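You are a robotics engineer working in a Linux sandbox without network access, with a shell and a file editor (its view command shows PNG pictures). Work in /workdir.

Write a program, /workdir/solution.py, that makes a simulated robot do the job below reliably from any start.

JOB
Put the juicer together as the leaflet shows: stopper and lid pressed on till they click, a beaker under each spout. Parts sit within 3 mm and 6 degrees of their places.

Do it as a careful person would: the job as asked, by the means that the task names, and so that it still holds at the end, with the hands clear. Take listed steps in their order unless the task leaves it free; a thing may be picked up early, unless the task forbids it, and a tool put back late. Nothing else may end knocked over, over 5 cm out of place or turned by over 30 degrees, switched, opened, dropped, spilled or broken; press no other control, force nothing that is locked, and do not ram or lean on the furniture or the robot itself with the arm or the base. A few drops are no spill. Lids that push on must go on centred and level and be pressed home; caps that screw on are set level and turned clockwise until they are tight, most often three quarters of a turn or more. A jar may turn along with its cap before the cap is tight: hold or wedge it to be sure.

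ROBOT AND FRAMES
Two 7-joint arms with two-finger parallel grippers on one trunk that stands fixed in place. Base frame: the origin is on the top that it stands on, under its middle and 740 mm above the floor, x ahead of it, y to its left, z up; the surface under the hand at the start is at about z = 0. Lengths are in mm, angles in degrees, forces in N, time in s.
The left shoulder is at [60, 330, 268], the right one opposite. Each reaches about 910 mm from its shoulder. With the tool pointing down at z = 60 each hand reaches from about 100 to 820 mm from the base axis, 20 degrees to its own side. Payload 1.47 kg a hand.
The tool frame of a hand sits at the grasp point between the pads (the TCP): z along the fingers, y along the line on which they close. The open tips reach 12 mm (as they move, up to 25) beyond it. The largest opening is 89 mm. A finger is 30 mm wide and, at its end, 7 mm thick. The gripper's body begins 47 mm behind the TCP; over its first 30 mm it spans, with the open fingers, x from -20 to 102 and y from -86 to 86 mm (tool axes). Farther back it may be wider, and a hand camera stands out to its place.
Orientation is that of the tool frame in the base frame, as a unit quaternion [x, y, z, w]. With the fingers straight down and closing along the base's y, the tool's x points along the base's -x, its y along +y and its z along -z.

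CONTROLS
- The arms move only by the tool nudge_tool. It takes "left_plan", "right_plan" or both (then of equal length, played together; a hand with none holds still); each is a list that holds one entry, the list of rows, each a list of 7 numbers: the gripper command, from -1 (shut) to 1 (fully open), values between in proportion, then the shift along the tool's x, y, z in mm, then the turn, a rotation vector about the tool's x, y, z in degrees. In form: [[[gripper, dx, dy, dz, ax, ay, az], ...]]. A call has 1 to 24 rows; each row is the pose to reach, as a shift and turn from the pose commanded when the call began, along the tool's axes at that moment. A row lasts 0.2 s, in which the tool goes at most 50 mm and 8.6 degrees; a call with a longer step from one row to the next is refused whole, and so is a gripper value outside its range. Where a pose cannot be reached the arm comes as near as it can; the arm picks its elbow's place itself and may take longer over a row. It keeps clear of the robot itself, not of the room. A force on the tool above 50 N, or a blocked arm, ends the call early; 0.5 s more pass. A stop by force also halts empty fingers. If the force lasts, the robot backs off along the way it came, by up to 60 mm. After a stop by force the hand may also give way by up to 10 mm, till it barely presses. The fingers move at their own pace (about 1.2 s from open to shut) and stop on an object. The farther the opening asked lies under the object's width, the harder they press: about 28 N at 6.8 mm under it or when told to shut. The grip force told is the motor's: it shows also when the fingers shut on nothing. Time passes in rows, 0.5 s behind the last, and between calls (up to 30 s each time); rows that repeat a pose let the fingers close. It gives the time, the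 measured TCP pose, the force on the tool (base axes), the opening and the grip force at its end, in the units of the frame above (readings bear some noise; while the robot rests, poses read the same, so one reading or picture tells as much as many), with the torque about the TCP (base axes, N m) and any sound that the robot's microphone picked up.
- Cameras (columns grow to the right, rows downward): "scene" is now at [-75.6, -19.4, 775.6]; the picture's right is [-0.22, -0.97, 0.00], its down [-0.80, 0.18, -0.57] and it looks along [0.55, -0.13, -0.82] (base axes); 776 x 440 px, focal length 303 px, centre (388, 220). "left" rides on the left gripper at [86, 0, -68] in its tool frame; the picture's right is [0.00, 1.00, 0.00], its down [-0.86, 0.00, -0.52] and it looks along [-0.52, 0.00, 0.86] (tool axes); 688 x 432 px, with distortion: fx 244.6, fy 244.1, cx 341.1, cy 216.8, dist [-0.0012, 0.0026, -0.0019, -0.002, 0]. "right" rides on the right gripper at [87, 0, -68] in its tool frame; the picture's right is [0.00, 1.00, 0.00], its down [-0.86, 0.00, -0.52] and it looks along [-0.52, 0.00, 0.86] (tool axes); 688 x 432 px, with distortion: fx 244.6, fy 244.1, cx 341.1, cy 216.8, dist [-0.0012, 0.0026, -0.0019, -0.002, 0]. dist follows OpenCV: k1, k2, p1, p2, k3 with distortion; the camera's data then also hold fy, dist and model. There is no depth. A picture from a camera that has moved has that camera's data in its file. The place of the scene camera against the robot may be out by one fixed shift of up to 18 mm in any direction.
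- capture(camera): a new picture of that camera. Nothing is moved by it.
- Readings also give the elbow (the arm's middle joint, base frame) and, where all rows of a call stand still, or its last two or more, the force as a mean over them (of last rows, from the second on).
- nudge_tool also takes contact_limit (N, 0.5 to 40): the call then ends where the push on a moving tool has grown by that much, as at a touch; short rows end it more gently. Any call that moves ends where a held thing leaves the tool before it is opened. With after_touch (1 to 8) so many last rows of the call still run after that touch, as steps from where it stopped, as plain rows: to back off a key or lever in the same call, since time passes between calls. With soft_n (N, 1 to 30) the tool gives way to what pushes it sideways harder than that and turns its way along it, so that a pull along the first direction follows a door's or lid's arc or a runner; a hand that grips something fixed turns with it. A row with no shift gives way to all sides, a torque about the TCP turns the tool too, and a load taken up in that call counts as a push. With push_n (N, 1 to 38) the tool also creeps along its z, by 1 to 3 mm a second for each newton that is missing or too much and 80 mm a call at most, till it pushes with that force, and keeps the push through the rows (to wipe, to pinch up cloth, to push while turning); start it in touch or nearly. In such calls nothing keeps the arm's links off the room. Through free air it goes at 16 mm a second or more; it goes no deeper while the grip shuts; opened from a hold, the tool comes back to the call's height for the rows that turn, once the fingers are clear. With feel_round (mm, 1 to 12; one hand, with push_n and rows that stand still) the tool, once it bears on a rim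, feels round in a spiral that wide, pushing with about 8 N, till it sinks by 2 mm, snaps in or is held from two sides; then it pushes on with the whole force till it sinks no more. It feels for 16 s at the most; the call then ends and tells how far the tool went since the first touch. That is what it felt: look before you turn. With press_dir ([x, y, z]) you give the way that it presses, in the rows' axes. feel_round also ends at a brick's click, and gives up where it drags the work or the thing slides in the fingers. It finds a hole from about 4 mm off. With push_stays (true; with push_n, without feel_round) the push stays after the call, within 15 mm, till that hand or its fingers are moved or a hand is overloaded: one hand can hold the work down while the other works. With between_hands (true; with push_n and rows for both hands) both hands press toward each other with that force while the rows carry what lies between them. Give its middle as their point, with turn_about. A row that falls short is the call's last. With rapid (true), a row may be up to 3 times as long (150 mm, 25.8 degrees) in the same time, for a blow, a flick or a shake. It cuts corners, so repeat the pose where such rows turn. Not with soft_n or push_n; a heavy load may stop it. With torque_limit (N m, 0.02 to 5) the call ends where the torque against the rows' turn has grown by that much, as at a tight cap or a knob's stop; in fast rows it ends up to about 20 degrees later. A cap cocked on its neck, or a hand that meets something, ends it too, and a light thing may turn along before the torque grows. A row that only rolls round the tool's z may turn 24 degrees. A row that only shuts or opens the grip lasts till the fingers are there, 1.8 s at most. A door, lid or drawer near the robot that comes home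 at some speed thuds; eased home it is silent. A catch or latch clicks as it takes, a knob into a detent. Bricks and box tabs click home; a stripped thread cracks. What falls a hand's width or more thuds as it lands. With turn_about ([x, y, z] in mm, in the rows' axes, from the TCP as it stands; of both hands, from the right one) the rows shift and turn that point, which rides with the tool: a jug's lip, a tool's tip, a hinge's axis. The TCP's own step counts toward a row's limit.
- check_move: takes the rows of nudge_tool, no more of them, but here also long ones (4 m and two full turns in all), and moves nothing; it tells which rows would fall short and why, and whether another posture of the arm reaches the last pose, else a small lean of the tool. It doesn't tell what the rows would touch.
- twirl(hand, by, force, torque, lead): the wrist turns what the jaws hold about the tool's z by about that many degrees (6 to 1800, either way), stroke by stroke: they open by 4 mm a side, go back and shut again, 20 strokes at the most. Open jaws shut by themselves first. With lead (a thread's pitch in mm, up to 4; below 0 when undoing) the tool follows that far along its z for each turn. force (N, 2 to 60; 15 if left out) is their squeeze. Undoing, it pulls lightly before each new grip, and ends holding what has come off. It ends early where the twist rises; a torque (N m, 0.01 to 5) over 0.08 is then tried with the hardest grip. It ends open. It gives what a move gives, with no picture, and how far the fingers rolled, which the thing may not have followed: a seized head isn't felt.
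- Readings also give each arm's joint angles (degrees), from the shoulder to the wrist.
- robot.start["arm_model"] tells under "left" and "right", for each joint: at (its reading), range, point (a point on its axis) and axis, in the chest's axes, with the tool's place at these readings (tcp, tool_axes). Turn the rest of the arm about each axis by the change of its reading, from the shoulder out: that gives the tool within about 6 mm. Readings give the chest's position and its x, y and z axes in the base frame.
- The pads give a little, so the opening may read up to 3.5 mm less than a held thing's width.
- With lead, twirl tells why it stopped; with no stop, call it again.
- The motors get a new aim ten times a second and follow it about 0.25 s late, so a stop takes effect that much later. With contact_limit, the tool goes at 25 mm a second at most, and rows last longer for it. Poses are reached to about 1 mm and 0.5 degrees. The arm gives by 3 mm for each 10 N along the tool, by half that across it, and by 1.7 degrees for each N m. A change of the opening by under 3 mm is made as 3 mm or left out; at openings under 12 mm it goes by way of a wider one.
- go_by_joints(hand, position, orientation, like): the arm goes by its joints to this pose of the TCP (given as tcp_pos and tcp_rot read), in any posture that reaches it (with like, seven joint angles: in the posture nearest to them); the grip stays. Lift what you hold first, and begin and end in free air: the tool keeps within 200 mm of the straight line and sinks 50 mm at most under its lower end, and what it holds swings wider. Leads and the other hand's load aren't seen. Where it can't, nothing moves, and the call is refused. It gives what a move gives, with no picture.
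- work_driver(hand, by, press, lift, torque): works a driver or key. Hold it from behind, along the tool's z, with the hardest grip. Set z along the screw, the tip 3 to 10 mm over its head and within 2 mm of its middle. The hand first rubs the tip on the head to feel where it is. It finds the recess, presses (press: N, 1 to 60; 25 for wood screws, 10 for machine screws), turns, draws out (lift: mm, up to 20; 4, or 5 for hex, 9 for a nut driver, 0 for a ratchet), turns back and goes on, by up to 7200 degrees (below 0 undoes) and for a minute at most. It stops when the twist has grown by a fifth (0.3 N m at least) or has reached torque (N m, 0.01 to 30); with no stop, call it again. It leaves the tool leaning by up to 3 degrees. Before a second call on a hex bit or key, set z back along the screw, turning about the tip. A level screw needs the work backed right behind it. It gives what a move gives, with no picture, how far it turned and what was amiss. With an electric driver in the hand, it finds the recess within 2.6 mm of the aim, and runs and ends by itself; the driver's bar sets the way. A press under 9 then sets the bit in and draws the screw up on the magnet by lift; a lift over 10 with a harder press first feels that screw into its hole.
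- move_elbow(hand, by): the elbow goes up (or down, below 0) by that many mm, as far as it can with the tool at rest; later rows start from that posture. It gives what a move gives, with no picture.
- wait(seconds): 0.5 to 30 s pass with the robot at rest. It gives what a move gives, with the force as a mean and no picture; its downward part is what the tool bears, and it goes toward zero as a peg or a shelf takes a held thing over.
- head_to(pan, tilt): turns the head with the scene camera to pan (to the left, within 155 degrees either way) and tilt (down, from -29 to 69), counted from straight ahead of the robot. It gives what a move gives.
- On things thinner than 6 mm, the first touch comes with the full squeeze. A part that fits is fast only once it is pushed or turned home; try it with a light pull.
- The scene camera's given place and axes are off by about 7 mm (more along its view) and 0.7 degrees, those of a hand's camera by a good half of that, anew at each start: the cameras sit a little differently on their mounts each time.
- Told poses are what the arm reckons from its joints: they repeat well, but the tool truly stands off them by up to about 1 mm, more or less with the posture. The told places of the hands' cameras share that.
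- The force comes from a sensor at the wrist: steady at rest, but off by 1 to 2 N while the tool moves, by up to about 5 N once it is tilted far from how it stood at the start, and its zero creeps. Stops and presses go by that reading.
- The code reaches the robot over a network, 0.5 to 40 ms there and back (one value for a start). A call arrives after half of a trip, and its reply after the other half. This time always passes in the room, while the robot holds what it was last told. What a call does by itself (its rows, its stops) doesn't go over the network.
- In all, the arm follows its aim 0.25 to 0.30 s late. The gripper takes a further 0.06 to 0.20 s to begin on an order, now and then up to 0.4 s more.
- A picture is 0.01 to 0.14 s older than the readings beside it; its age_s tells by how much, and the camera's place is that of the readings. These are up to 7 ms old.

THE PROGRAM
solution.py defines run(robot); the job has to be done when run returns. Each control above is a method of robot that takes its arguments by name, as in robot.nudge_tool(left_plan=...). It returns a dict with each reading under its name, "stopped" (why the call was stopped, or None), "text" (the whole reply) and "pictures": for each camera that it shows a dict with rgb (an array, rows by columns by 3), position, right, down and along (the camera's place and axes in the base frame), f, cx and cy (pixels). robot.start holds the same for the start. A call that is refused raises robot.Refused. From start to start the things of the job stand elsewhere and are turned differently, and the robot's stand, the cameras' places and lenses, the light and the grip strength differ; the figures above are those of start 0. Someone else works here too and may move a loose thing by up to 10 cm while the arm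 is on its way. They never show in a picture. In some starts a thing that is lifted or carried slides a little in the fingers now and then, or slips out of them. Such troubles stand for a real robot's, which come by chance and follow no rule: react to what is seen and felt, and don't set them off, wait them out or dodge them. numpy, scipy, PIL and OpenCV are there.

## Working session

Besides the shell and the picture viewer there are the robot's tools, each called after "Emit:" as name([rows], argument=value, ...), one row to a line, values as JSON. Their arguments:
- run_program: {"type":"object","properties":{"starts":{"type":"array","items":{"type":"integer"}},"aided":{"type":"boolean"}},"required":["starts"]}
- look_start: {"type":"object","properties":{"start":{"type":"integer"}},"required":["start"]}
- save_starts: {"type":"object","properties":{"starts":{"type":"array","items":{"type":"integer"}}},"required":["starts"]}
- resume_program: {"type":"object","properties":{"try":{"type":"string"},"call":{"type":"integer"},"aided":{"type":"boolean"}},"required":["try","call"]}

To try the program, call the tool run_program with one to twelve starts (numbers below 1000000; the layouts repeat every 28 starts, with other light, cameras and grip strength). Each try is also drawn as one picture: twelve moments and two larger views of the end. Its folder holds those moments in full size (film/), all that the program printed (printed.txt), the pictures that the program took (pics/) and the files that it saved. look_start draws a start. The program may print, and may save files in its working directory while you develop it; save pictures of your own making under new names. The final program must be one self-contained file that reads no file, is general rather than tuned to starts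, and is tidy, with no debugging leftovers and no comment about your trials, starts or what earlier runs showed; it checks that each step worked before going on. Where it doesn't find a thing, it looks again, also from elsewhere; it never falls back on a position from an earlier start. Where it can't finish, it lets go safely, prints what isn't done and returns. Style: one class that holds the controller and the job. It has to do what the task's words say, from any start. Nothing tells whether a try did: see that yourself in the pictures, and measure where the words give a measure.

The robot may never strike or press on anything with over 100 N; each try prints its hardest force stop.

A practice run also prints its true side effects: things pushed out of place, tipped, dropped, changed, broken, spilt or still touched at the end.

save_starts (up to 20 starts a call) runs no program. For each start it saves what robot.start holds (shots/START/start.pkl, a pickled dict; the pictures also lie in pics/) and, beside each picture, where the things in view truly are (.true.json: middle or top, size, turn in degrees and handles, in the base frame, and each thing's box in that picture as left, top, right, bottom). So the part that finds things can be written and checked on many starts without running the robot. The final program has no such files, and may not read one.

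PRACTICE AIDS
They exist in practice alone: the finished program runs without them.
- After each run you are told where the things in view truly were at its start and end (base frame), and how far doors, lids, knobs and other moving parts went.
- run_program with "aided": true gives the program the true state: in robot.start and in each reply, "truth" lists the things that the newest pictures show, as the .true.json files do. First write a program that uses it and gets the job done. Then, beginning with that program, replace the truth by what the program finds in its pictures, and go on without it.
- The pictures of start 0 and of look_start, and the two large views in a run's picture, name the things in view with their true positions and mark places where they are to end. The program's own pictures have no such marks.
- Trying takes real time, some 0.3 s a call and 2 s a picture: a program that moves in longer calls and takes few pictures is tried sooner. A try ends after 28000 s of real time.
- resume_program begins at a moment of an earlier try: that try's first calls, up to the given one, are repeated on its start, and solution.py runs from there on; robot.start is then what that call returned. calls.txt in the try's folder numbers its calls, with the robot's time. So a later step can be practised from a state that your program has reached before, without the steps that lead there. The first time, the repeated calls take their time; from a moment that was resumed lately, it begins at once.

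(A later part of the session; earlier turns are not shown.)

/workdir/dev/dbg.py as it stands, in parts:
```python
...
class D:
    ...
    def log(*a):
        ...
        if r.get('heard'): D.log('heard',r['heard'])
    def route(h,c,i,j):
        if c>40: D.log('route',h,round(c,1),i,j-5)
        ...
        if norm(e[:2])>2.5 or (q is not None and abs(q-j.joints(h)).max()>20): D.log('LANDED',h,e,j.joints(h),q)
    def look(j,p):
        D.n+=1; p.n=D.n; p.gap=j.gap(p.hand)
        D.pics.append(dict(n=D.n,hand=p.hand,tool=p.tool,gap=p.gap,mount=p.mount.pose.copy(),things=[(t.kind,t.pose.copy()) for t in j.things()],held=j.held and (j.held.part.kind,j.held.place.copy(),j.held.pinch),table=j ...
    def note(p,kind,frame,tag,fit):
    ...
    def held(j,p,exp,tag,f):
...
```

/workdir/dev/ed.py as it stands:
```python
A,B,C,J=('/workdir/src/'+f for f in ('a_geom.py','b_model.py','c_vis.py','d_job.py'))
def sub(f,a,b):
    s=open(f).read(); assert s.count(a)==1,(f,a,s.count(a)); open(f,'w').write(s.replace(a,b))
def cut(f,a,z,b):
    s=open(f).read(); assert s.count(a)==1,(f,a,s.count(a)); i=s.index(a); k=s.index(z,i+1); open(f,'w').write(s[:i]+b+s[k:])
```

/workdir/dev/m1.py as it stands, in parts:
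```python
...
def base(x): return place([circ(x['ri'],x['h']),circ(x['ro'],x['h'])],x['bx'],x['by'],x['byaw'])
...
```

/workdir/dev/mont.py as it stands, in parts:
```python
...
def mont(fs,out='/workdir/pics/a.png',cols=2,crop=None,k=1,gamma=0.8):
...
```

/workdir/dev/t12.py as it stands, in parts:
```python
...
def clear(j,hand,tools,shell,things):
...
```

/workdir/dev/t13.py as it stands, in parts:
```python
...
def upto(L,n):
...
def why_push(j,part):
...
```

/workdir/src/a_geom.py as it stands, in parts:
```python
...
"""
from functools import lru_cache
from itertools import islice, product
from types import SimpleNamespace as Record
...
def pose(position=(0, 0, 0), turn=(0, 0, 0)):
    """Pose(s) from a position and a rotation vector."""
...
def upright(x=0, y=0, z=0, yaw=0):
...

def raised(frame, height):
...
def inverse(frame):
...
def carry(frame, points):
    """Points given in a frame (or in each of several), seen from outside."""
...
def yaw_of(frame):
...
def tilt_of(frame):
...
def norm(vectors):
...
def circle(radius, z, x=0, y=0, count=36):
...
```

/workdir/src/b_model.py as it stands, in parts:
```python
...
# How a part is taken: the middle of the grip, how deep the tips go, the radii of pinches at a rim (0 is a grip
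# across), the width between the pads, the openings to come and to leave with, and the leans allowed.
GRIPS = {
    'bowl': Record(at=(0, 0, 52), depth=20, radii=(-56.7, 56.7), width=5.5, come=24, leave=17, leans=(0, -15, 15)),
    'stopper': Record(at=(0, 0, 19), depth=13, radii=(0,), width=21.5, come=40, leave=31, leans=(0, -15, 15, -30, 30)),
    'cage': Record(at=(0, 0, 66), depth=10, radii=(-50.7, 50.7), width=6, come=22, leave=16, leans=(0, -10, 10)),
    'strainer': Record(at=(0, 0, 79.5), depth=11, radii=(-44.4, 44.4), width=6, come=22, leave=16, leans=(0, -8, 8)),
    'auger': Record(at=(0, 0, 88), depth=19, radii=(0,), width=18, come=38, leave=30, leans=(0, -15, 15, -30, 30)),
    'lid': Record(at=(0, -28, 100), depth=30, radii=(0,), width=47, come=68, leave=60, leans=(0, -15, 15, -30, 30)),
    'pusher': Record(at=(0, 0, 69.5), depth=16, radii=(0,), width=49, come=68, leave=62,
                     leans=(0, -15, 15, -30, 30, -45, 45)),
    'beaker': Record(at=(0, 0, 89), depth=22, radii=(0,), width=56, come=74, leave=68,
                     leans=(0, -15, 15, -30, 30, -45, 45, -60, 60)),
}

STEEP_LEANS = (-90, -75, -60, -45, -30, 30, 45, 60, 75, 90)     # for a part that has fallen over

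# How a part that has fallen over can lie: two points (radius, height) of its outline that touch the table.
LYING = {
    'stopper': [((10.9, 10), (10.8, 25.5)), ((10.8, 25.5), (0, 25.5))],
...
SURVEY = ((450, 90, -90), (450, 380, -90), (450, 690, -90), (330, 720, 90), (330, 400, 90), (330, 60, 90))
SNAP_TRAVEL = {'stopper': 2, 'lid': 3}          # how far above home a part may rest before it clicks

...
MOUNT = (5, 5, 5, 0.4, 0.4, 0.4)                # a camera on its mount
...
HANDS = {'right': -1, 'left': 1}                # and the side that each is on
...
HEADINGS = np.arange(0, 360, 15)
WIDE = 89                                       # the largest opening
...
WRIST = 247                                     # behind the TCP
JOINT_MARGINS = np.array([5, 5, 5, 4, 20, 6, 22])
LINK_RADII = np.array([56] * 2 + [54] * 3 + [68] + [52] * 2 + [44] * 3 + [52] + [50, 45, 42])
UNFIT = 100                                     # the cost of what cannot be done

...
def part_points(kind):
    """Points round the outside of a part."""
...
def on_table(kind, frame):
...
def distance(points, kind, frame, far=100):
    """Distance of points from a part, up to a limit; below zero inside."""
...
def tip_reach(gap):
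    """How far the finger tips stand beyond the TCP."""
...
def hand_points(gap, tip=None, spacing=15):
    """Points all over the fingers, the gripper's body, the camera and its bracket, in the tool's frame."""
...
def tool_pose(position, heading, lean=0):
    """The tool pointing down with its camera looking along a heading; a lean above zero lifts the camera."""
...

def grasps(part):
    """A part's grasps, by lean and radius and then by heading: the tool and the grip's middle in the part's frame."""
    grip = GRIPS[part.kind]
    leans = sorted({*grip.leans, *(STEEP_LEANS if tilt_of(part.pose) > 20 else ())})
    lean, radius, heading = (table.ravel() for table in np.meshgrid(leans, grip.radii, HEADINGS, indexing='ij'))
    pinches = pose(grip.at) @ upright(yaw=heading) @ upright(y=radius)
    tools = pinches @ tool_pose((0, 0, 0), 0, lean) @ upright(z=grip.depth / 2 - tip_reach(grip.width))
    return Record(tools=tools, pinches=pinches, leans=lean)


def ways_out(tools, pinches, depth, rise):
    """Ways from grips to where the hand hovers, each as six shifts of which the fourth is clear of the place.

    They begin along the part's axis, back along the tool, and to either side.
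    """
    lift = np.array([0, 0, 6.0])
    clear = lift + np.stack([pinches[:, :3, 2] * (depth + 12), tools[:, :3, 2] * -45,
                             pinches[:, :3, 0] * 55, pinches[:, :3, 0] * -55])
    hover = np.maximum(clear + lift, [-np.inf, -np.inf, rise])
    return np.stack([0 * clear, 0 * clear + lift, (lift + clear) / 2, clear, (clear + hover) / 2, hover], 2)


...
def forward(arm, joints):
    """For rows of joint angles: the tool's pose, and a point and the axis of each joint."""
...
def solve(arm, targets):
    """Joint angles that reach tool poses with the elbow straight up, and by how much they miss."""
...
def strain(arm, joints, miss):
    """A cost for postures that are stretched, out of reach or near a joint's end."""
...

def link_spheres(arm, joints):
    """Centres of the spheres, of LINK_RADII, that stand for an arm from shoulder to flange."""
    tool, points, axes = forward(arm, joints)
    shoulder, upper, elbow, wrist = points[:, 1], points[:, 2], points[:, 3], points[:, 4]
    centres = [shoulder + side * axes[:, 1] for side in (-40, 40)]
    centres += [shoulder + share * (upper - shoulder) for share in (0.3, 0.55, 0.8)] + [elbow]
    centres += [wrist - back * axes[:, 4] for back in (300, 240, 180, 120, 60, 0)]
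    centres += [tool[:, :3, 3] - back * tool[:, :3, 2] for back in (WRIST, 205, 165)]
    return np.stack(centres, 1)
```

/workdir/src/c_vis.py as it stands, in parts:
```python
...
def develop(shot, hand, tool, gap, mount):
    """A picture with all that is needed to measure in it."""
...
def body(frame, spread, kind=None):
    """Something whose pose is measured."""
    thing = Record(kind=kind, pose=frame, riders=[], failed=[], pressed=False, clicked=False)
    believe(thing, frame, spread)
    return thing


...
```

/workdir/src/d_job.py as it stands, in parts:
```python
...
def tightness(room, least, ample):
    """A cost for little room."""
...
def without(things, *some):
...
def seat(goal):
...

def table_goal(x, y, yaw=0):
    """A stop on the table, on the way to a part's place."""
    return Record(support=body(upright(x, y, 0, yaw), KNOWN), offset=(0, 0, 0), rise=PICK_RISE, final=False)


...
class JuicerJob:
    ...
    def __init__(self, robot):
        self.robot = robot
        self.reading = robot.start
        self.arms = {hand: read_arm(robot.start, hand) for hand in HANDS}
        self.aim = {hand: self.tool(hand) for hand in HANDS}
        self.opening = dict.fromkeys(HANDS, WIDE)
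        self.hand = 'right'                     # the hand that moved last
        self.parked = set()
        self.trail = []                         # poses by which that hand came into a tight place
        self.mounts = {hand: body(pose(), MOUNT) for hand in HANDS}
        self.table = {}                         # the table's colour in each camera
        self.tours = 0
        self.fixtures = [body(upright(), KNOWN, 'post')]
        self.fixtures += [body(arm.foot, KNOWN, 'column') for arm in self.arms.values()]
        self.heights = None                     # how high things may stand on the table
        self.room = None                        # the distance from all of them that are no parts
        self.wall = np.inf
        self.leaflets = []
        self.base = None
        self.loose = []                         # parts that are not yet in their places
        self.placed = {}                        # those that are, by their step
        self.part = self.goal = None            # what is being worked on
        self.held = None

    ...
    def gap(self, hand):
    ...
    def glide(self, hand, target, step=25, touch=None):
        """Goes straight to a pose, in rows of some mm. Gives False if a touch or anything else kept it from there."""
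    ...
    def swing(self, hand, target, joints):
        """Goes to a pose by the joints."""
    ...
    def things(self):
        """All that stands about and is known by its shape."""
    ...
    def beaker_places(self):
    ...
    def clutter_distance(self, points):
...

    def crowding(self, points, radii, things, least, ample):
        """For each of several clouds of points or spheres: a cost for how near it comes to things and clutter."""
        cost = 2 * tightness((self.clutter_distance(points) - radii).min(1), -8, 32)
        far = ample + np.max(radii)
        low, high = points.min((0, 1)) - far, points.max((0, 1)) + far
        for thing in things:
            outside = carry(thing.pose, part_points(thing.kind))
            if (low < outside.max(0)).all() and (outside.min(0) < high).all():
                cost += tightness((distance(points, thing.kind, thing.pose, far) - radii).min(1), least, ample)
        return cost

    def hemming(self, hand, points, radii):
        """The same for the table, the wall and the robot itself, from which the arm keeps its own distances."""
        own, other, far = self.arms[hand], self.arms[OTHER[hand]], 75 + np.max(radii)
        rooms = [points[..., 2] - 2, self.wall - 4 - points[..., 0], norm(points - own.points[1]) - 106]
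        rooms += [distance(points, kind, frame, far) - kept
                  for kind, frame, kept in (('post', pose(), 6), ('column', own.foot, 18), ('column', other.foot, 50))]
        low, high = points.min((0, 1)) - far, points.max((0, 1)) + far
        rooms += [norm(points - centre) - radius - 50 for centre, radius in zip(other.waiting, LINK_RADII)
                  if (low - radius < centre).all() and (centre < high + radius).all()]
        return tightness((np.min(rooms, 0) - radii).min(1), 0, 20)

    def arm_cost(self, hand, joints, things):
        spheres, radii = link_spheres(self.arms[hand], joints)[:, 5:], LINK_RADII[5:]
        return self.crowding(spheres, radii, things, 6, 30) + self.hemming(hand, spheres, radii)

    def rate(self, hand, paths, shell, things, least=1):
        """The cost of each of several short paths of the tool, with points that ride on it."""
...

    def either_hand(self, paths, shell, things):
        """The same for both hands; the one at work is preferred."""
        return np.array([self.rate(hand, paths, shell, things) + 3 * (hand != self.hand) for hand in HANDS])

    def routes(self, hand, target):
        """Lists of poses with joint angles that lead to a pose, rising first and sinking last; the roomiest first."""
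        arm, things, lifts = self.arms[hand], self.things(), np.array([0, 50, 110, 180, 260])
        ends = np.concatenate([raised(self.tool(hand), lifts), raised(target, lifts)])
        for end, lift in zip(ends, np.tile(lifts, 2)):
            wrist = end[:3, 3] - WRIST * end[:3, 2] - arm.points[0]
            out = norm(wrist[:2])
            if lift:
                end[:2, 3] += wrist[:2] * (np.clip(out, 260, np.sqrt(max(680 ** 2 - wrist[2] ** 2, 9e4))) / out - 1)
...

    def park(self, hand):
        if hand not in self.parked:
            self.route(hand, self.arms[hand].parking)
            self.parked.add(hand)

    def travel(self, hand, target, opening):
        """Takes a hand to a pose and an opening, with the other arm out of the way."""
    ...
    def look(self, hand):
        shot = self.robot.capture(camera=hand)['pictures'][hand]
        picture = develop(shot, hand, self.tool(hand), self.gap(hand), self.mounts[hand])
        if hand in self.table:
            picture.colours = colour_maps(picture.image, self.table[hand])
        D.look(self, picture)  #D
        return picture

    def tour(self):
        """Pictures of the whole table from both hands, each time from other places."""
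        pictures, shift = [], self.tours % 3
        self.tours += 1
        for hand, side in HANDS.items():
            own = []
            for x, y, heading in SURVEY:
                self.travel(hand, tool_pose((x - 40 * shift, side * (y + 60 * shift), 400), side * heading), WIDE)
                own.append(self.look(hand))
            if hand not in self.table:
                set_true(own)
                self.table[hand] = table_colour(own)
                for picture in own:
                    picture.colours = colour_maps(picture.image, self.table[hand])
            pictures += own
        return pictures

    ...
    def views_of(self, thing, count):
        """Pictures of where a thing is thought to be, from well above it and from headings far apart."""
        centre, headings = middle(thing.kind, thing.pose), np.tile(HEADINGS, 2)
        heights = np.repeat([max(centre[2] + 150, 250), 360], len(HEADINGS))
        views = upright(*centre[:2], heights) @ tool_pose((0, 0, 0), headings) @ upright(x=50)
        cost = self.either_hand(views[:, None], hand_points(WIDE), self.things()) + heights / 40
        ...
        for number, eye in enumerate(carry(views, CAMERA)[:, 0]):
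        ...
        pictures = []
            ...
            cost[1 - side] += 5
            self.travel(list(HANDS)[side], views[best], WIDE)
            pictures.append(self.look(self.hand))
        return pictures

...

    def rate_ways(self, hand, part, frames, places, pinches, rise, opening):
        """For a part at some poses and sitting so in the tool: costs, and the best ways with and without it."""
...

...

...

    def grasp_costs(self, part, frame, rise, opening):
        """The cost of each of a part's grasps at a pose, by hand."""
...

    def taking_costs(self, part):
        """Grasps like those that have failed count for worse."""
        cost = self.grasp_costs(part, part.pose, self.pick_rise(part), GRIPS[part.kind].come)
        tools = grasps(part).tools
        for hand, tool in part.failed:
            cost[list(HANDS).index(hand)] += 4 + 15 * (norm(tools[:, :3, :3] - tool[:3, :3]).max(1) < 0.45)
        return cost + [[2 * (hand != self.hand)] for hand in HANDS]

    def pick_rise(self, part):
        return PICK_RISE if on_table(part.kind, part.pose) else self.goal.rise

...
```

```bash
cd /workdir && grep -h "^\[[0-9]*\] set " runs/016*/dbg.txt | sed -e 's/  */ /g' | awk '{$1=""; print}' | sort -k2,2 -s | cut -c1-90 | awk '{k=$2; gsub(/aside|short/,""); $1="";$2=""; a[k]=a[k] ";" $0} END{for(k in a) print k ":" a[k] "\n"}' | sed -e 's/  */ /g; s/(0, 0)//g' | cut -c1-1500
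```

```text
strainer:;  [ 0.6 0.1 -0. ] [0.4, 0.3, 0.3];  [ 0.4 0.3 -0.1] [0.5, 0.5, 0.9];  [ 0. -0.4 5.4] [-0.5, -0.1, 0.4];  [0.4 0.7 0.1] [-0.2, 0.3, 0.5];  [ 0. -0.8 0.3] [-0.4, -0.2, 0.4];  [0.4 0.5 0.7] [0.1, -0.2, -0.2];  [ 0.9 -0.2 0.8] [-0.4, -0.1, -0.1];  [ 0.3 0.3 -1.5] [0.4, 0.2, 0.3];  [ 0.4 -0.2 -0.2] [-0.5, 0.2, 0.3];  [-0.1 -0.1 -0.1] [0.0, -0.2, 1.0];  [1.8 0.9 3.8] [0.7, 1.2, 3.6];  [-0.1 -0.2 -0.4] [0.3, 0.1, 0.4]

lid:;  [0.1 0.1 2.8] [1.0, 0.7, -1.7];  [0.2 0.2 2.4] [-0.2, -0.1, -0.2];  [ 0.5 -0.3 14.5] [0.5, 0.1, -1.4];  [ 0.4 0.5 14.4] [1.3, 0.7, -1.5]; (1.5, 0) [ 0.3 0.6 15.3] [0.5, 0.2, -1.6]; (-1.5, 0) [ 1.1 0.4 17.5] [1.8, 0.8, -1.1]; (0, 1.5) [ 0.4 -0.3 16.1] [0.0, -0.2, -1.7]; (0, -1.5) [ 0.4 -0.4 22.4] [-0.1, -0.3, -1.7];  [ 0.5 -0. 2.3] [-0.2, -0.5, -2.0];  [ 0.2 -0.3 20.6] [-0.3, -0.4, -1.9];  [ 0.3 -0.5 21.7] [-0.2, -0.5, -0.9]; (1.5, 0) [ 0.3 -0.3 21.6] [-0.2, 0.0, -1.0]; (-1.5, 0) [ 0.3 -0.8 21.9] [-0.2, 0.2, -0.9]; (0, 1.5) [-0.1 -0.5 21. ] [-0.1, 0.0, -1.7]; (0, -1.5) [ 0.6 -0.5 20.8] [-0.1, 0.0, -1.6];  [-0.4 -0.3 2.2] [-0.2, -0.2, -2.1];  [-0.2 0.1 7.3] [-0.1, -0.5, -2.1];  [ 0.3 -0.6 18.2] [-0.5, -0.1, -2.1];  [-0.4 -0.1 0.5] [-1.2, -0.8, -1.6];  [ 0. -0.3 6.6] [-0.1, -0.1, -2.2];  [ 0.1 -0.6 7.7] [0.3, 0.0, -1.9];  [-0.1 0.6 2.5] [-0.2, 0.3, -2.3];  [ 0. -0.6 1.9] [0.0, -0.4, -1.3];  [-0.8 0.1 12.7] [-1.5, -0.7, -1.2];  [-0.6 -0.2 15.4] [-1.4, -0.4, -1.7]; (1.5, 0) [-0.7 0.4 20.5] [-1.2, 0.4, -1.7]; (-1.5, 0) [-0.2 -0.8 6.3] [0.0, -0.7, -2.2]

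auger:;  [0.1 0.3 0.8] [0.3, 0.3, -1.9];  [ 0. -0.2 0.6] [0.0, -0.5, -1.8];  [-0.3 -0.2 0.5] [0.4, -0.3, -1.9];  [-0.1 -0.4 2.9] [0.0, -0.6, -2.0];  [ 0.6 -0.4 1.2] [0.7, -1.1, -1.4];  [-0.1 -0.7 1.5] [0.3, 0.2, -1.9];  [ 0.2 -0.2 0.5] [0.3, -0.4, -2.4];  [ 0.4 -0. 1.6] [1.0, -0.7, -1.4];  [0.3 0.2 0.5] [0.7, 0.4, -1.3]

beaker:;  [-0.2 0.3 0.5] [0.0, 1.1, -0.7];  [ 0.4 0.7 -0. ] [-0.4, 0.2, 0.6];  [-0.4 0.3 0.7] [0.9, -0.2, 0.8];  [-0.1 -0.3 0.7] [0.7, -0.2, 0.9];  [ -8.5 -13.2 30.6] [-0.8, -0.4, -0.8];  [ -9. -13.9 30.4] [0.8, 0.0, -3.9]; (1.5, 0) [-10.8 -14.4 32.5] [-1.9, -1.1, -1.3]; (-1.5, 0) [0.2 0.5 1.4] [-0.1, -0.3, 1.4];  [0.4 0.5 1.2] [0.4, 0.1, 0.6];  [0.4 0.2 1. ] [-0.4, -0.2, 0.0];  [ 0.2 -0.3 4.2] [0.0, 0.0, 0.1];  [ 0.4 -0.4 4. ] [-0.1, 0.1, 0.0];  [-0.2 -0.3 4. ] [-0.1, -0.1, 0.1];  [0.4 0.1 0.6] [-0.1, 0.3, -0.3];  [ 0.5 0.3 -1.3] [1.1, -0.7, 1.1];  [ 0.8 -0.4 -0.5] [-1.2, 1.2, 0.3];  [ 0.4 0.5 -0.2] [-1.2, 2.0, -0.6];  [0.1 0.6 0.4] [-0.8, -0.9, 1.7];  [0.4 0.1 0.8] [0.0, -1.2, 1.7];  [0.3 0.6 0.4] [0.0, -0.4, 0.8];  [0.3 0.5 0.8] [0.6, 0.7, 1.0];  [0.1 0.4 0.3] [1.5, -0.3, -0.2]

stopper:;  [ 0.1 -0.7 4.7] [-0.1, -1.1, 1.3];  [0.8 0.6 4.8] [-0.5, -0.4, 1.7];  [0.2 0.3 6.8] [-0.5, 0.0, 0.8];  [-0.6 0.5 3.2] [-0.7, -0.6, 1.9];  [ 0.3 -0.3 -0.3] [-0.6, 0.5, 0.5];  [-0.1 0. 0.7] [-0.6, -0.1, 0.9];  [0.2 0. 1. ] [-0.2, -0.6, 0.7];  [-0.1 0.2 1.7] [-0.8, -0.2, 0.7];  [0.1 0.1 8.2] [-0.5, -0.5, 1.0];  [-0.2 -0.3 7.8] [-0.4, -0.1, 1.0]; (1.5, 0) [ 0.6 -0.4 10.1] [-0.3, -0.5, 1.5]; (-1.5, 0) [-0.1 0.1 6.9] [-0.3, -0.3, 0.5];  [-0.6 1. 3. ] [-1.1, 0.1, 1.5];  [ 0. -0.4 5.5] [0.4, 0.1, 1.7];  [-0.2 0.3 -6.2] [0.5, -0.4, -0.9];  [ 0.1 0.4 -6.3] [0.5, -0.9, -0.8]; (1.5, 0) [-0.2 0.3 -6.2] [0.7, -0.6, -0.9]; (-1.5, 0) [ 0. 0.2 -6.4] [0.4, -0.6, -0.7]; (0, 1.5) [-0.5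 -0.1 -6.3] [0.5, -0.6, -0.7]; (0, -1.5) [ 0.2 0. -6. ] [0.6, -0.6, -0.7];  [ 0. 0.1 -6.3] [0.0, 0.0, 1.7];  [-0.3 0.1 -6.1] [0.2, 0.2, 1.7]; (1.5, 0) [ 0.1 -0. -5.7] [0.2, 0.3, 1.4]; (-1.5, 0) [-0.1 -0.2 -6.2] [0.3, 0.3, 1.5]; (0, 1.5) [ 0.1 -0. -6.5] [0.3, 0.6, 1.5]; (0, -1.5) [ 0.3 0.1 -5.8] [0.2, 0.6, 1.4];  [-0.2 -0.5 -6.1] [0.0, 1.5, 1.0];  [ 0.1 -0.5 -5.9] [0.3, 1.4, 1.2]; (1.5, 0) [-0.9 -0.3 -6.1] [0.0, 1.4, 1.2]; (-1.5, 0) [ 0.4 -0.4 -6.2] [0.1, 1.5, 1.2]; (0, 1.5) [-0.1 -0.6 -6.1] [0.0, 1.2, 1.3]; (0, -1.5) [-0.2 -0.3 -6.4] [0.1, 1.5, 1.2];  [-0.4 0.5 4.4] [-1.3, -0.4, 1.7];  [-0.3 0.1 -2.6] [-0.3, -0.1, 0.0];  [ 0.5 -0.1 5.3] [0.1, 0.5, 0.4];  [ 0.2 -0.1 -5.5] [0.0, 0.1, 0.5];  [ 0.1 -0.2 -5.4] [0.0, -0.4, 0.5]; (1.5, 0) [-0. -0.1 -5.8] [0.1, -0.5, 0.0]; (-1.5, 0) [ 0.1 0.4 -5.9] [0.2, -0.5, 0

pusher:;  [-0.4 0.3 -2.5] [0.2, 1.0, 0.7];  [-0.4 -0.8 -0.4] [-1.1, -1.3, 0.1];  [-1.3 0.7 0.5] [-2.5, 1.3, 0.8];  [-0.7 -0.1 56.8] [-1.7, -0.6, 0.6];  [-0.1 -0.3 57.7] [-0.7, -0.4, 0.4]; (1.5, 0) [ 0. -0.5 -0.2] [-2.4, -1.5, 0.2];  [0.5 0.1 4.8] [-1.2, 0.0, 0.7];  [0.1 0.2 1.3] [0.8, 1.4, 1.3];  [-0.9 1.1 0.5] [-3.1, 2.2, -0.7];  [-0.1 1.4 -0.4] [-1.2, 1.2, 1.2];  [ 0.7 0.1 -1.8] [2.0, 1.2, 0.9]

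cage:;  [0.2 0.1 0.5] [0.2, -0.2, 0.8];  [0.2 0.1 0.7] [0.1, 0.0, 1.1];  [ 0.6 -0.2 0.3] [-0.3, -0.3, 0.3];  [0.5 0.2 0.7] [0.0, 0.4, 0.8];  [0. 0.1 0.8] [-0.7, -0.1, 0.8];  [ 0.3 -0.2 0.5] [-0.1, 0.4, 0.9];  [-0.1 -0.2 0.3] [0.1, 0.1, 0.1];  [ 0.3 -0.2 0.4] [-0.1, 0.0, 0.6];  [0.5 0.5 0.3] [0.1, 0.2, 0.4]

bowl:;  [0.3 0.5 0.5] [0.2, 1.2, -1.7];  [ 0.3 -0. 0.5] [-0.3, 0.3, -0.8];  [-0.2 0.1 0.3] [0.4, -0.3, -1.6];  [ 0.1 0.2 -0.1] [-0.1, -0.2, -1.4];  [-0. 0.1 1.5] [-0.6, 0.1, -1.5];  [0.4 0.5 1. ] [0.3, -0.3, -1.9];  [ 0.2 -0.5 -0.4] [0.7, -0.1, -1.3];  [ 0.3 -0.6 0. ] [0.6, -1.3, 0.6];  [ 0.6 -0.2 -0.4] [0.3, -0.4, 0.1];  [0.6 0.5 0.7] [1.1, 0.3, -1.4];  [-0. -0.1 3.9] [-0.1, -0.2, -1.2];  [-0.3 0.2 -0.4] [-0.1, 0.2, -1.4]
```

```bash
cd /workdir && cp -r src dev/old/src_ctx5 && PYTHONPATH=dev python3 - <<'E'
from ed import *
# ---- router
cut(J,"    def crowding(self, points, radii, things, least, ample):","    def hemming(",'''    def clearances(self, points, radii, things, ample):
        """For each of several clouds of points or spheres: how far it keeps from each of the things near by."""
        far = ample + np.max(radii)
        low, high = points.min((0, 1)) - far, points.max((0, 1)) + far
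        for thing in things:
            outside = carry(thing.pose, part_points(thing.kind))
            if (low < outside.max(0)).all() and (outside.min(0) < high).all():
                yield (distance(points, thing.kind, thing.pose, far) - radii).min(1)

    def crowding(self, points, radii, things, least, ample):
        """A cost for how near each comes to things and clutter."""
        return (2 * tightness((self.clutter_distance(points) - radii).min(1), -8, 32)
                + sum(tightness(room, least, ample) for room in self.clearances(points, radii, things, ample)))

''')
cut(J,"    def arm_cost(self, hand, joints, things):","    def either_hand(",'''    def rate(self, hand, paths, shell, things, margin=0):
        """The cost of each of several short paths of the tool, with points that ride on it."""
        arm, count, ends = self.arms[hand], len(paths), paths[:, [0, -1]]
        joints, miss = solve(arm, ends.reshape(-1, 4, 4))
        cost = strain(arm, joints, miss).reshape(count, 2).sum(1)
        joints = joints.reshape(count, 2, 7)
        cost += UNFIT * (abs(joints[:, 0] - joints[:, 1]).max(1) > 70)
        for tool in self.barred[hand]:
            unlike = abs((ends - tool) * (60, 60, 60, 1)).max((2, 3)).min(1)
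            cost += 15 * (unlike < 25) + 4 * (unlike < 125)
        fit = cost < UNFIT
        if fit.any():
            spheres, radii = link_spheres(arm, joints[fit].reshape(-1, 7))[:, 5:], LINK_RADII[5:] + margin
            cost[fit] += (self.crowding(spheres, radii, things, 6, 30)
                          + self.hemming(hand, spheres, radii)).reshape(-1, 2).max(1)
            fit = cost < UNFIT
        if fit.any():
            points = carry(paths[fit], shell).reshape(fit.sum(), -1, 3)
            cost[fit] += self.crowding(points, margin, things, 1, 12) + self.hemming(hand, points, margin)
        return cost

''')
cut(J,"    def routes(self, hand, target):","    def park(",'''    def leg(self, hand, start, end, shell):
        """A stretch that is straight in the joints: its postures and poses, the room at each, and its cost."""
        arm, length = self.arms[hand], norm((end - start) * JOINT_LEVERS)
        joints = np.linspace(start, end, int(length / 12) + 2)
        tools, rooms, hemming = forward(arm, joints)[0], [], 0
        for points, radii in ((carry(tools, shell), 0), (link_spheres(arm, joints)[:, 5:], LINK_RADII[5:])):
            bounds = np.min([self.clutter_distance(points) + 12, self.wall - points[..., 0]], 0)
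            rooms += [(bounds - radii).min(1), (points[..., 2] - radii).min(1) / 2.5,
                      *self.clearances(points, radii, self.things(), 60)]
            hemming += np.minimum(self.hemming(hand, points, radii), 30)
        blocked = any(room.min() < min(3, room[0] - 1, room[-1] - 1) for room in rooms)
        room = np.min(rooms, 0)
        cost = (tightness(room, -np.inf, 60) + hemming + 0.3).mean() * length / 100
        return Record(joints=joints, tools=tools, room=room, cost=np.inf if blocked else cost)

    def plan_route(self, hand, target):
        """The legs of a roomy way to a pose: up and away from the start, across, and in to the target."""
        arm, shell = self.arms[hand], hand_points(self.gap(hand), spacing=25)
        if self.held and self.held.hand == hand:
            shell = np.vstack([shell, carry(self.held.place, part_points(self.held.part.kind))])
        start, (end,) = self.joints(hand), solve(arm, target[None])[0]
        outs = [self.leg(hand, start, via, shell) for via in [start, *postures_round(arm, self.tool(hand))]]
        ins = [self.leg(hand, via, end, shell) for via in [end, *postures_round(arm, target)]]

        def promise(pair):
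            first, last = pair
            return (first.cost + last.cost + 0.003 * norm((last.joints[0] - first.joints[-1]) * JOINT_LEVERS)
                    + tightness(np.array([first.room[-1], last.room[0]]), 3, 60).sum())

        best, least = None, np.inf
        for number, (first, last) in enumerate(sorted(product(outs, ins), key=promise)):
            if first.cost + last.cost < least - 1 and (number < 25 or not best):
                across = self.leg(hand, first.joints[-1], last.joints[0], shell)
                cost = first.cost + across.cost + last.cost + 20 * (min(first.room[-1], last.room[0]) < ROOMY)
                if cost < least:
                    best, least = (first, across, last), cost
        D.route(hand, least, best)  #D
        if not best:
            raise RuntimeError(f'the {hand} hand has no free way there')
        legs = [leg for leg in best if leg is best[1] or np.ptp(leg.joints, axis=0).any()]
        legs[-1].tools[-1] = target
        return legs

    def follow(self, hand, leg):
        """Goes along a leg: by the joints if it is roomy and the arm agrees, else feeling its way."""
        last, done = len(leg.joints) - 1, 0
        if leg.room.min() > ROOMY:
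            with suppress(self.robot.Refused):
                for stop in np.linspace(0, last, int(np.ptp(leg.joints[:, 0]) // 65) + 2).astype(int)[1:]:
                    self.swing(hand, leg.tools[stop], leg.joints[stop])
                    done = stop
        for tool in leg.tools[last:done:-4][::-1]:
            D.log('feeling', tool[:3, 3], leg.room.min().round(1))  #D
            self.glide(hand, tool, 5, touch=8)
            if self.reading['stopped'] or norm(self.tool(hand)[:3, 3] - tool[:3, 3]) > 12:
                raise RuntimeError(f'the {hand} hand is held up on its way')

    def route(self, hand, target):
        """Takes a hand through free air to a pose."""
        self.hand = hand
        self.parked.discard(hand)
        self.trail.clear()
        self.barred[hand].append(target)
        for leg in self.plan_route(hand, target):
            self.follow(hand, leg)
        self.barred[hand].pop()

''')
sub(J,"        self.mounts = {hand: body(pose(), MOUNT)","        self.barred = {hand: [] for hand in HANDS}      # poses at which something has gone wrong\n        self.mounts = {hand: body(pose(), MOUNT)")
sub(A,"from functools import lru_cache\nfrom itertools import islice, product","from contextlib import suppress\nfrom functools import lru_cache\nfrom itertools import product")
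sub(B,"LINK_RADII = ","JOINT_LEVERS = np.array([10, 10, 6, 8, 5, 6, 2.5])      # mm of the hand's way for each degree\nLINK_RADII = ")
sub(B,"UNFIT = 100 ","ROOMY = 12                                      # with less room than this, a hand feels its way\nUNFIT = 100 ")
sub(B,"def link_spheres(arm, joints):",'''def postures_round(arm, tool):
    """Joint angles that put the tool above and beside a pose, drawn into the arm's reach."""
    shifts = np.vstack([np.outer([50, 110, 180, 260], (0, 0, 1)), circle(60, 30, count=6), circle(110, 140, count=6)])
    tools = pose(shifts) @ tool
    wrist = tools[:, :3, 3] - WRIST * tools[:, :3, 2] - arm.points[0]
    out, most = norm(wrist[:, :2]), np.sqrt(np.maximum(680 ** 2 - wrist[:, 2] ** 2, 9e4))
    tools[:, :2, 3] += wrist[:, :2] * (np.clip(out, 260, most) / out - 1)[:, None]
    joints, miss = solve(arm, tools)
    within = ((joints > arm.limits[:, 0] + 2) & (joints < arm.limits[:, 1] - 2)).all(1)
    return joints[within & (miss < 1) & (tools[:, 2, 3] < 520)]


def link_spheres(arm, joints):''')
# ---- views that cannot be reached are left out
sub(J,'''                self.travel(hand, tool_pose((x - 40 * shift, side * (y + 60 * shift), 400), side * heading), WIDE)
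                own.append(self.look(hand))
''','''                own += self.view(hand, tool_pose((x - 40 * shift, side * (y + 60 * shift), 400), side * heading))
''')
sub(J,'''            self.travel(list(HANDS)[side], views[best], WIDE)
            pictures.append(self.look(self.hand))
''','''            pictures += self.view(list(HANDS)[side], views[best])
''')
sub(J,'''        shot = self.robot.capture(camera=hand)['pictures'][hand]
        picture = develop(shot, hand, self.tool(hand), self.gap(hand), self.mounts[hand])
''','''        reply = self.robot.capture(camera=hand)
        picture = develop(reply['pictures'][hand], hand, self.tool(hand), self.gap(hand), self.mounts[hand])
''')
sub(J,'''        D.look(self, picture)  #D
        return picture
''','''        D.look(self, picture, reply)  #D
        return picture

    def view(self, hand, tool):
        """A picture from a pose, in a list; none if the hand cannot get there."""
        try:
            self.travel(hand, tool, WIDE)
        except RuntimeError as trouble:
            print(f'A view is left out: {trouble}')
            return []
        return [self.look(hand)]
''')
# ---- barred instead of failed
sub(C,"riders=[], failed=[], pressed","riders=[], edges=None, pressed")
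cut(J,'''        """Grasps like those that have failed count for worse."""''',"    def pick_rise(",'''        cost = self.grasp_costs(part, part.pose, self.pick_rise(part), GRIPS[part.kind].come)
        return cost + [[2 * (hand != self.hand)] for hand in HANDS]

''')
E
sed -i 's/^    def route(h,c,i,j):/    def route(h,c,legs):/; s/^        if c>40: D.log(.route.,h,round(c,1),i,j-5)/        if c>25: D.log("route",h,round(c,1),legs and [(len(l.joints),round(float(l.room.min()))) for l in legs])/; s/^    def look(j,p):/    def look(j,p,reply):/; s/table=j.table.get(p.hand)))/table=j.table.get(p.hand),truth=reply.get("truth")))/' dev/dbg.py; grep -n "route\|truth" dev/dbg.py | cut -c1-160
cd dev; cat > t23.py <<'E'
from t13 import *
import t8
for L,n in ((0,7),(0,8),(8,7),(8,8),(7,7),(7,8),(6,7),(6,8)):
    j,p=upto(L,n); j.loose=[t for t in j.loose if t.kind!='holder']; print(L,n,'base',j.base.pose[:2,3],round(yaw_of(j.base.pose)),j.real); why_push(j,p)
E
OMP_NUM_THREADS=1 python3 t23.py | awk 'NR%8==1||NR%8==2||NR%8==3||NR%8==6' | cut -c1-200
```

```text
13:    def route(h,c,legs):
14:        if c>25: D.log("route",h,round(c,1),legs and [(len(l.joints),round(float(l.room.min()))) for l in legs])
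20:        D.pics.append(dict(n=D.n,hand=p.hand,tool=p.tool,gap=p.gap,mount=p.mount.pose.copy(),things=[(t.kind,t.pose.copy()) for t in j.things()],held=j.held 
0 7 base [ 527. -143.] 73 True
   push to [560. -35.   0.]
     right (345, 55) {'h.base-142': 13}
     left (345, -20) {'h.base-142': -3, 'h.bowl-142': 3, 'h.stopper-59': 3, 'h.lid-142': 12, 'a.base-142': -33, 'a.bowl-142': 0, 'a.leaflet200': -21, 'a.tab': -18}
0 8 base [ 527. -143.] 73 True
   push to [ 494. -250.    0.]
     right (75, -30) {}
     left (30, -30) {}
8 7 base [242. 138.] -29 True
   push to [341.  84.   0.]
     right (150, -30) {}
     left (150, -30) {}
8 8 base [242. 138.] -29 True
   push to [144. 193.   0.]
     right (45, -20) {'h.bowl138': 8, 'h.post': 7, 'a.post': 12}
     left (60, -20) {'h.base138': -1, 'h.bowl138': 7, 'h.lid138': 14, 'h.post': 7, 'a.post': 0}
7 7 base [ 199. -489.] 126 True
   push to [ 133. -398.    0.]
     right (225, -40) {'h.col': 10}
     left (195, -30) {'h.base-488': -9, 'h.bowl-488': -3, 'h.stopper-418': 12, 'h.cage-488': -1, 'h.strainer-488': 9, 'h.lid-488': -1, 'h.ocol': -6}
7 8 base [ 199. -489.] 126 True
   push to [ 266. -580.    0.]
     right (150, -30) {}
     left (90, -30) {'reach': -50, 'a.pusher-472': -1, 'a.ocol': 3, 'a.oarm': -43}
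6 7 base [224. 133.] 42 True
   push to [307. 208.   0.]
     right (180, -30) {}
     left (150, -30) {}
6 8 base [224. 133.] 42 True
   push to [140.  58.   0.]
     right (90, -40) {}
     left (105, -30) {}
```

```bash
cd /workdir && for r in 56 64; do echo == $r; grep -n "plan beaker" -A3 runs/016_start$r/dbg.txt | sed -e 's/  */ /g' | cut -c1-200 | head -14; done; cat dev/exp_drag.py | head -50
```

```text
== 56
200:[321] plan beaker taking [0.4 2.8] setting [207.4 238.5]
201-[321] push starts []
202-[321] -> right 207.8 lean 15 True
203-[321] TROUBLE no hand can bring the beaker to its place
--
205:[330] plan beaker taking [2.5 0.9] setting [207.4 238.5]
206-[330] push starts []
207-[330] -> right 209.8 lean 15 True
208-[330] TROUBLE no hand can bring the beaker to its place
--
210:[336] plan beaker taking [2.5 0.8] setting [207.4 238.5]
211-[336] push starts []
212-[336] -> right 209.8 lean 15 True
213-[336] TROUBLE no hand can bring the beaker to its place
== 64
205:[321] plan beaker taking [2.2 0.2] setting [4. 4.]
206-[321] -> left 5.0 lean -30 True
207-[324] track beaker l [324] fit 0.85 w 600 [-0.5 0.7 0. 0. -0. 0. ]
208-[327] track beaker l [327] fit 0.67 w 589 [-0.6 -0.8 0. -0. -0. -0. ]
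--
225:[356] plan beaker taking [6.6 4.6] setting [4. 4.]
226-[356] -> left 8.6 lean -30 True
227-[360] track beaker l [360] fit 0.79 w 606 [-0.3 0.1 0. 0. -0. 0. ]
228-[363] track beaker l [363] fit 0.57 w 596 [-0.2 -0.5 0. 0. -0. 0. ]
--
245:[391] plan beaker taking [9.5 8.3] setting [4. 4.]
246-[391] -> left 12.3 lean -30 True
247-[395] track beaker l [395] fit 0.78 w 600 [ 0.1 -0.2 0. 0. -0. 0. ]
248-[398] track beaker l [398] fit 0.50 w 596 [-0.2 -1.2 0. -0. -0. 0. ]
def run(robot):
    j=JuicerJob(robot)
    def truth(r):
        t=[t for t in r['truth'] if t['name']=='juicer base']
        return t[0] if t else None
    t=truth(robot.start); print(t)
    j.base=body(upright(*t['centre'][:2],0,t['yaw'])@upright(0,-5.4),KNOWN,'base')
    def show(tag):
        r=robot.capture(camera='scene'); t=truth(r); rd=j.reading
        print(tag,'tcp',j.tool('right')[:3,3],'F',rd['right_contact_force'],'T',rd['right_ft_torque'],'gap',j.gap('right'),t and (t['centre'],t['yaw'],t['tilt']))
    for lift,move in ((0,(-30,0)),(4,(0,-30)),(8,(30,20))):
        tools=j.base.pose@tool_pose((0,0,123+tip_reach(13)),np.array([60,90,120,150,180,-150,-120,-90,-60]))
        paths=upright(z=np.array([0,50,110]))@tools[:,None]
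        c=j.rate('right',paths,hand_points(30),j.things()); print(c)
        T=tools[c.argmin()]
        j.travel('right',raised(T,110),30)
        j.feel_along('right',[raised(T,30),T]); j.grip('right',0); show('gripped')
        if lift: j.glide('right',raised(T,lift),2); show('lifted')
        for s in (0.25,0.5,0.75,1):
            j.glide('right',upright(move[0]*s,move[1]*s,lift)@T,2); show(f'drag {s}')
        j.glide('right',upright(*move,0)@T,2); j.grip('right',30); show('open')
        j.trail.clear(); j.glide('right',upright(*move,110)@T)
        t=truth(robot.capture(camera='scene')) or t; print(t)
        j.base.pose=upright(*t['centre'][:2],0,t['yaw'])@upright(0,-5.4)
```

```bash
cd /workdir && PYTHONPATH=dev python3 - <<'E'
from ed import *
cut(B,"GRIPS = {","STEEP_LEANS",'''GRIPS = {
    'bowl': Record(at=(0, 0, 52), depth=20, radii=(-56.7, 56.7), width=5.5, come=24, leave=17, leans=(0, 15)),
    'stopper': Record(at=(0, 0, 19), depth=13, radii=(0,), width=21.5, come=40, leave=31, leans=(0, 15, 30, 45)),
    'cage': Record(at=(0, 0, 63), depth=16, radii=(-50.7, 50.7), width=6, come=22, leave=16, leans=(0, 10)),
    'strainer': Record(at=(0, 0, 77), depth=16, radii=(-44.4, 44.4), width=6, come=22, leave=16, leans=(0, 8)),
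    'auger': Record(at=(0, 0, 88), depth=19, radii=(0,), width=18, come=38, leave=30, leans=(0, 15, 30, 45, 65, 85)),
    'lid': Record(at=(0, -28, 100), depth=30, radii=(0,), width=47, come=68, leave=60, leans=(0, 15, 30, 45, 65)),
    'pusher': Record(at=(0, 0, 69), depth=26, radii=(0,), width=49, come=68, leave=62, leans=(0, 15, 30, 45, 65)),
    'beaker': Record(at=(0, 0, 87), depth=26, radii=(0,), width=56, come=74, leave=68, leans=(0, 15, 30, 45, 60, 75)),
}

''')
sub(B,"and the leans allowed.","and the leans either way.")
cut(B,"STEEP_LEANS = ","\n# How a part that has fallen",'''STEEP_LEANS = (30, 45, 60, 75, 90)              # for a part that has fallen over
''')
cut(B,"def grasps(part):","def ways_out(",'''def grasps(part):
    """A part's grasps, by lean and radius and then by heading.

    Each has the tool and the grip's middle in the part's frame, and a cost. The lid's tab should be in view.
    """
    grip, lying = GRIPS[part.kind], tilt_of(part.pose) > 20
    leans = sorted({side * lean for lean in grip.leans + STEEP_LEANS * int(lying) for side in (-1, 1)})
    lean, radius, heading = (table.ravel() for table in np.meshgrid(leans, grip.radii, HEADINGS, indexing='ij'))
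    pinches = pose(grip.at) @ upright(yaw=heading) @ upright(y=radius)
    tools = pinches @ tool_pose((0, 0, 0), 0, lean) @ upright(z=grip.depth / 2 - tip_reach(grip.width))
    if part.kind == 'stopper':
        tools = raised(tools, 5 * (abs(lean) > 40)) @ upright(z=-2 * (abs(lean) > 40))
    costs = (lean / 30) ** 2 + 2.5 * (1 + np.sin(np.radians(heading))) * (part.kind == 'lid')
    return Record(tools=tools, pinches=pinches, leans=lean, costs=costs)


''')
sub(B,"SNAP_TRAVEL = {'stopper': 2, 'lid': 3}          # how far above home a part may rest before it clicks",
"""SNAP_TRAVEL = {'stopper': 3, 'lid': 3}          # how far above home a part may rest before it clicks
LET_DOWN = {'cage': 4, 'strainer': 4}           # how far above home a part is let go, as the fingers get no lower""")
cut(J,"    def rate_ways(","    def taking_costs(",'''    def rate_ways(self, hand, part, frames, places, pinches, rise, opening, slack=0):
        """For a part at some poses and sitting so in the tool: costs, and the best ways with and without it."""
        grip, others = GRIPS[part.kind], without(self.things(), part)
        shell, tools = hand_points(opening, tip_reach(grip.width)), frames @ inverse(places)
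        stacked = not on_table(part.kind, frames[0])
        margin = 3 * (opening == grip.leave and not stacked) - slack
        ways = ways_out(tools, frames @ pinches, grip.depth, rise)[:1 if stacked else 2 if len(grip.radii) > 1 else 4]

        def rubbing(chosen, paths):
            points = carry(inverse(frames[chosen, None]) @ paths, shell)
            return tightness(distance(points, part.kind, pose(), 5).min((1, 2), initial=5), 1 - 2 * slack, 5)

        still = self.rate(hand, tools[:, None], shell, others, margin)
        still[still < UNFIT] += rubbing(still < UNFIT, tools[still < UNFIT, None])
        loaded, empty = np.tile(still + UNFIT, (2, len(ways), 1))
        for number, way in enumerate(ways):
            chosen = (still < UNFIT) & (np.maximum(loaded.min(0), empty.min(0)) > still + 3 + number)
            if chosen.any():
                paths = pose(way[chosen]) @ tools[chosen, None]
                cost = self.rate(hand, paths, shell, others, margin) + number
                empty[number, chosen] = cost + rubbing(chosen, paths)
                if not stacked:
                    shifts = pose(np.hstack(np.linspace(way[chosen, :-1], way[chosen, 1:], 4)[1:]))
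                    load = carry(shifts @ frames[chosen, None], part_points(part.kind)).reshape(len(cost), -1, 3)
                    cost += np.minimum(self.crowding(load, 0, others + self.fixtures, -1, 10), 60)
                loaded[number, chosen] = cost
        each = np.arange(len(tools))
        return np.maximum(loaded.min(0), empty.min(0)), ways[loaded.argmin(0), each], ways[empty.argmin(0), each]

    def grasp_costs(self, part, frame, rise, opening):
        """The cost of each of a part's grasps at a pose, by hand."""
        options = grasps(part)
        frames = np.tile(frame, (len(options.tools), 1, 1))
        return np.array([self.rate_ways(hand, part, frames, inverse(options.tools), options.pinches, rise, opening)[0]
                         for hand in HANDS]) + options.costs

    def setting_costs(self, part, goal):
        return self.grasp_costs(part, parting(part, goal), goal.rise, GRIPS[part.kind].leave)

''')
sub(J,"def table_goal(",'''def parting(part, goal):
    """Where a part is when the fingers let it go at a goal."""
    return raised(seat(goal), LET_DOWN.get(part.kind, 0) * goal.final)


def table_goal(''')
E
cd dev; cat > t23.py <<'E'
from t13 import *
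import matplotlib; matplotlib.use('Agg'); import matplotlib.pyplot as plt
E
python3 -c "import matplotlib" ; cat > t23.py <<'E'
from t13 import *
def plan_view(j,c,span=300,size=500):
    g=np.mgrid[c[0]+span:c[0]-span:size*1j,c[1]+span:c[1]-span:size*1j]; im=np.full((size,size,3),255,np.uint8)
    for z,col in ((5,(200,200,200)),(100,(120,120,120)),(140,(60,60,200))):
        P=np.dstack([g[0],g[1],0*g[0]+z]); im[j.clutter_distance(P)<=0]=(150,220,150) if z==5 else (60,160,60)
        for t in j.things()+j.fixtures: im[distance(P,t.kind,t.pose)<=0]=col
    for b in j.beaker_places(): cv2.circle(im,(int((c[1]+span-b[1,3])/2/span*size),int((c[0]+span-b[0,3])/2/span*size)),int(28.6/2/span*size),(255,0,0),2)
    return im
if __name__=='__main__':
  ims=[]
  for L,n in ((0,7),(8,8),(7,7)):
    j,p=upto(L,n); ims.append(plan_view(j,j.base.pose[:2,3]))
  mont(ims,cols=3,gamma=1)
E
OMP_NUM_THREADS=1 python3 t23.py
```

```text
Traceback (most recent call last):
  File "<string>", line 1, in <module>
    import matplotlib
ModuleNotFoundError: No module named 'matplotlib'
```

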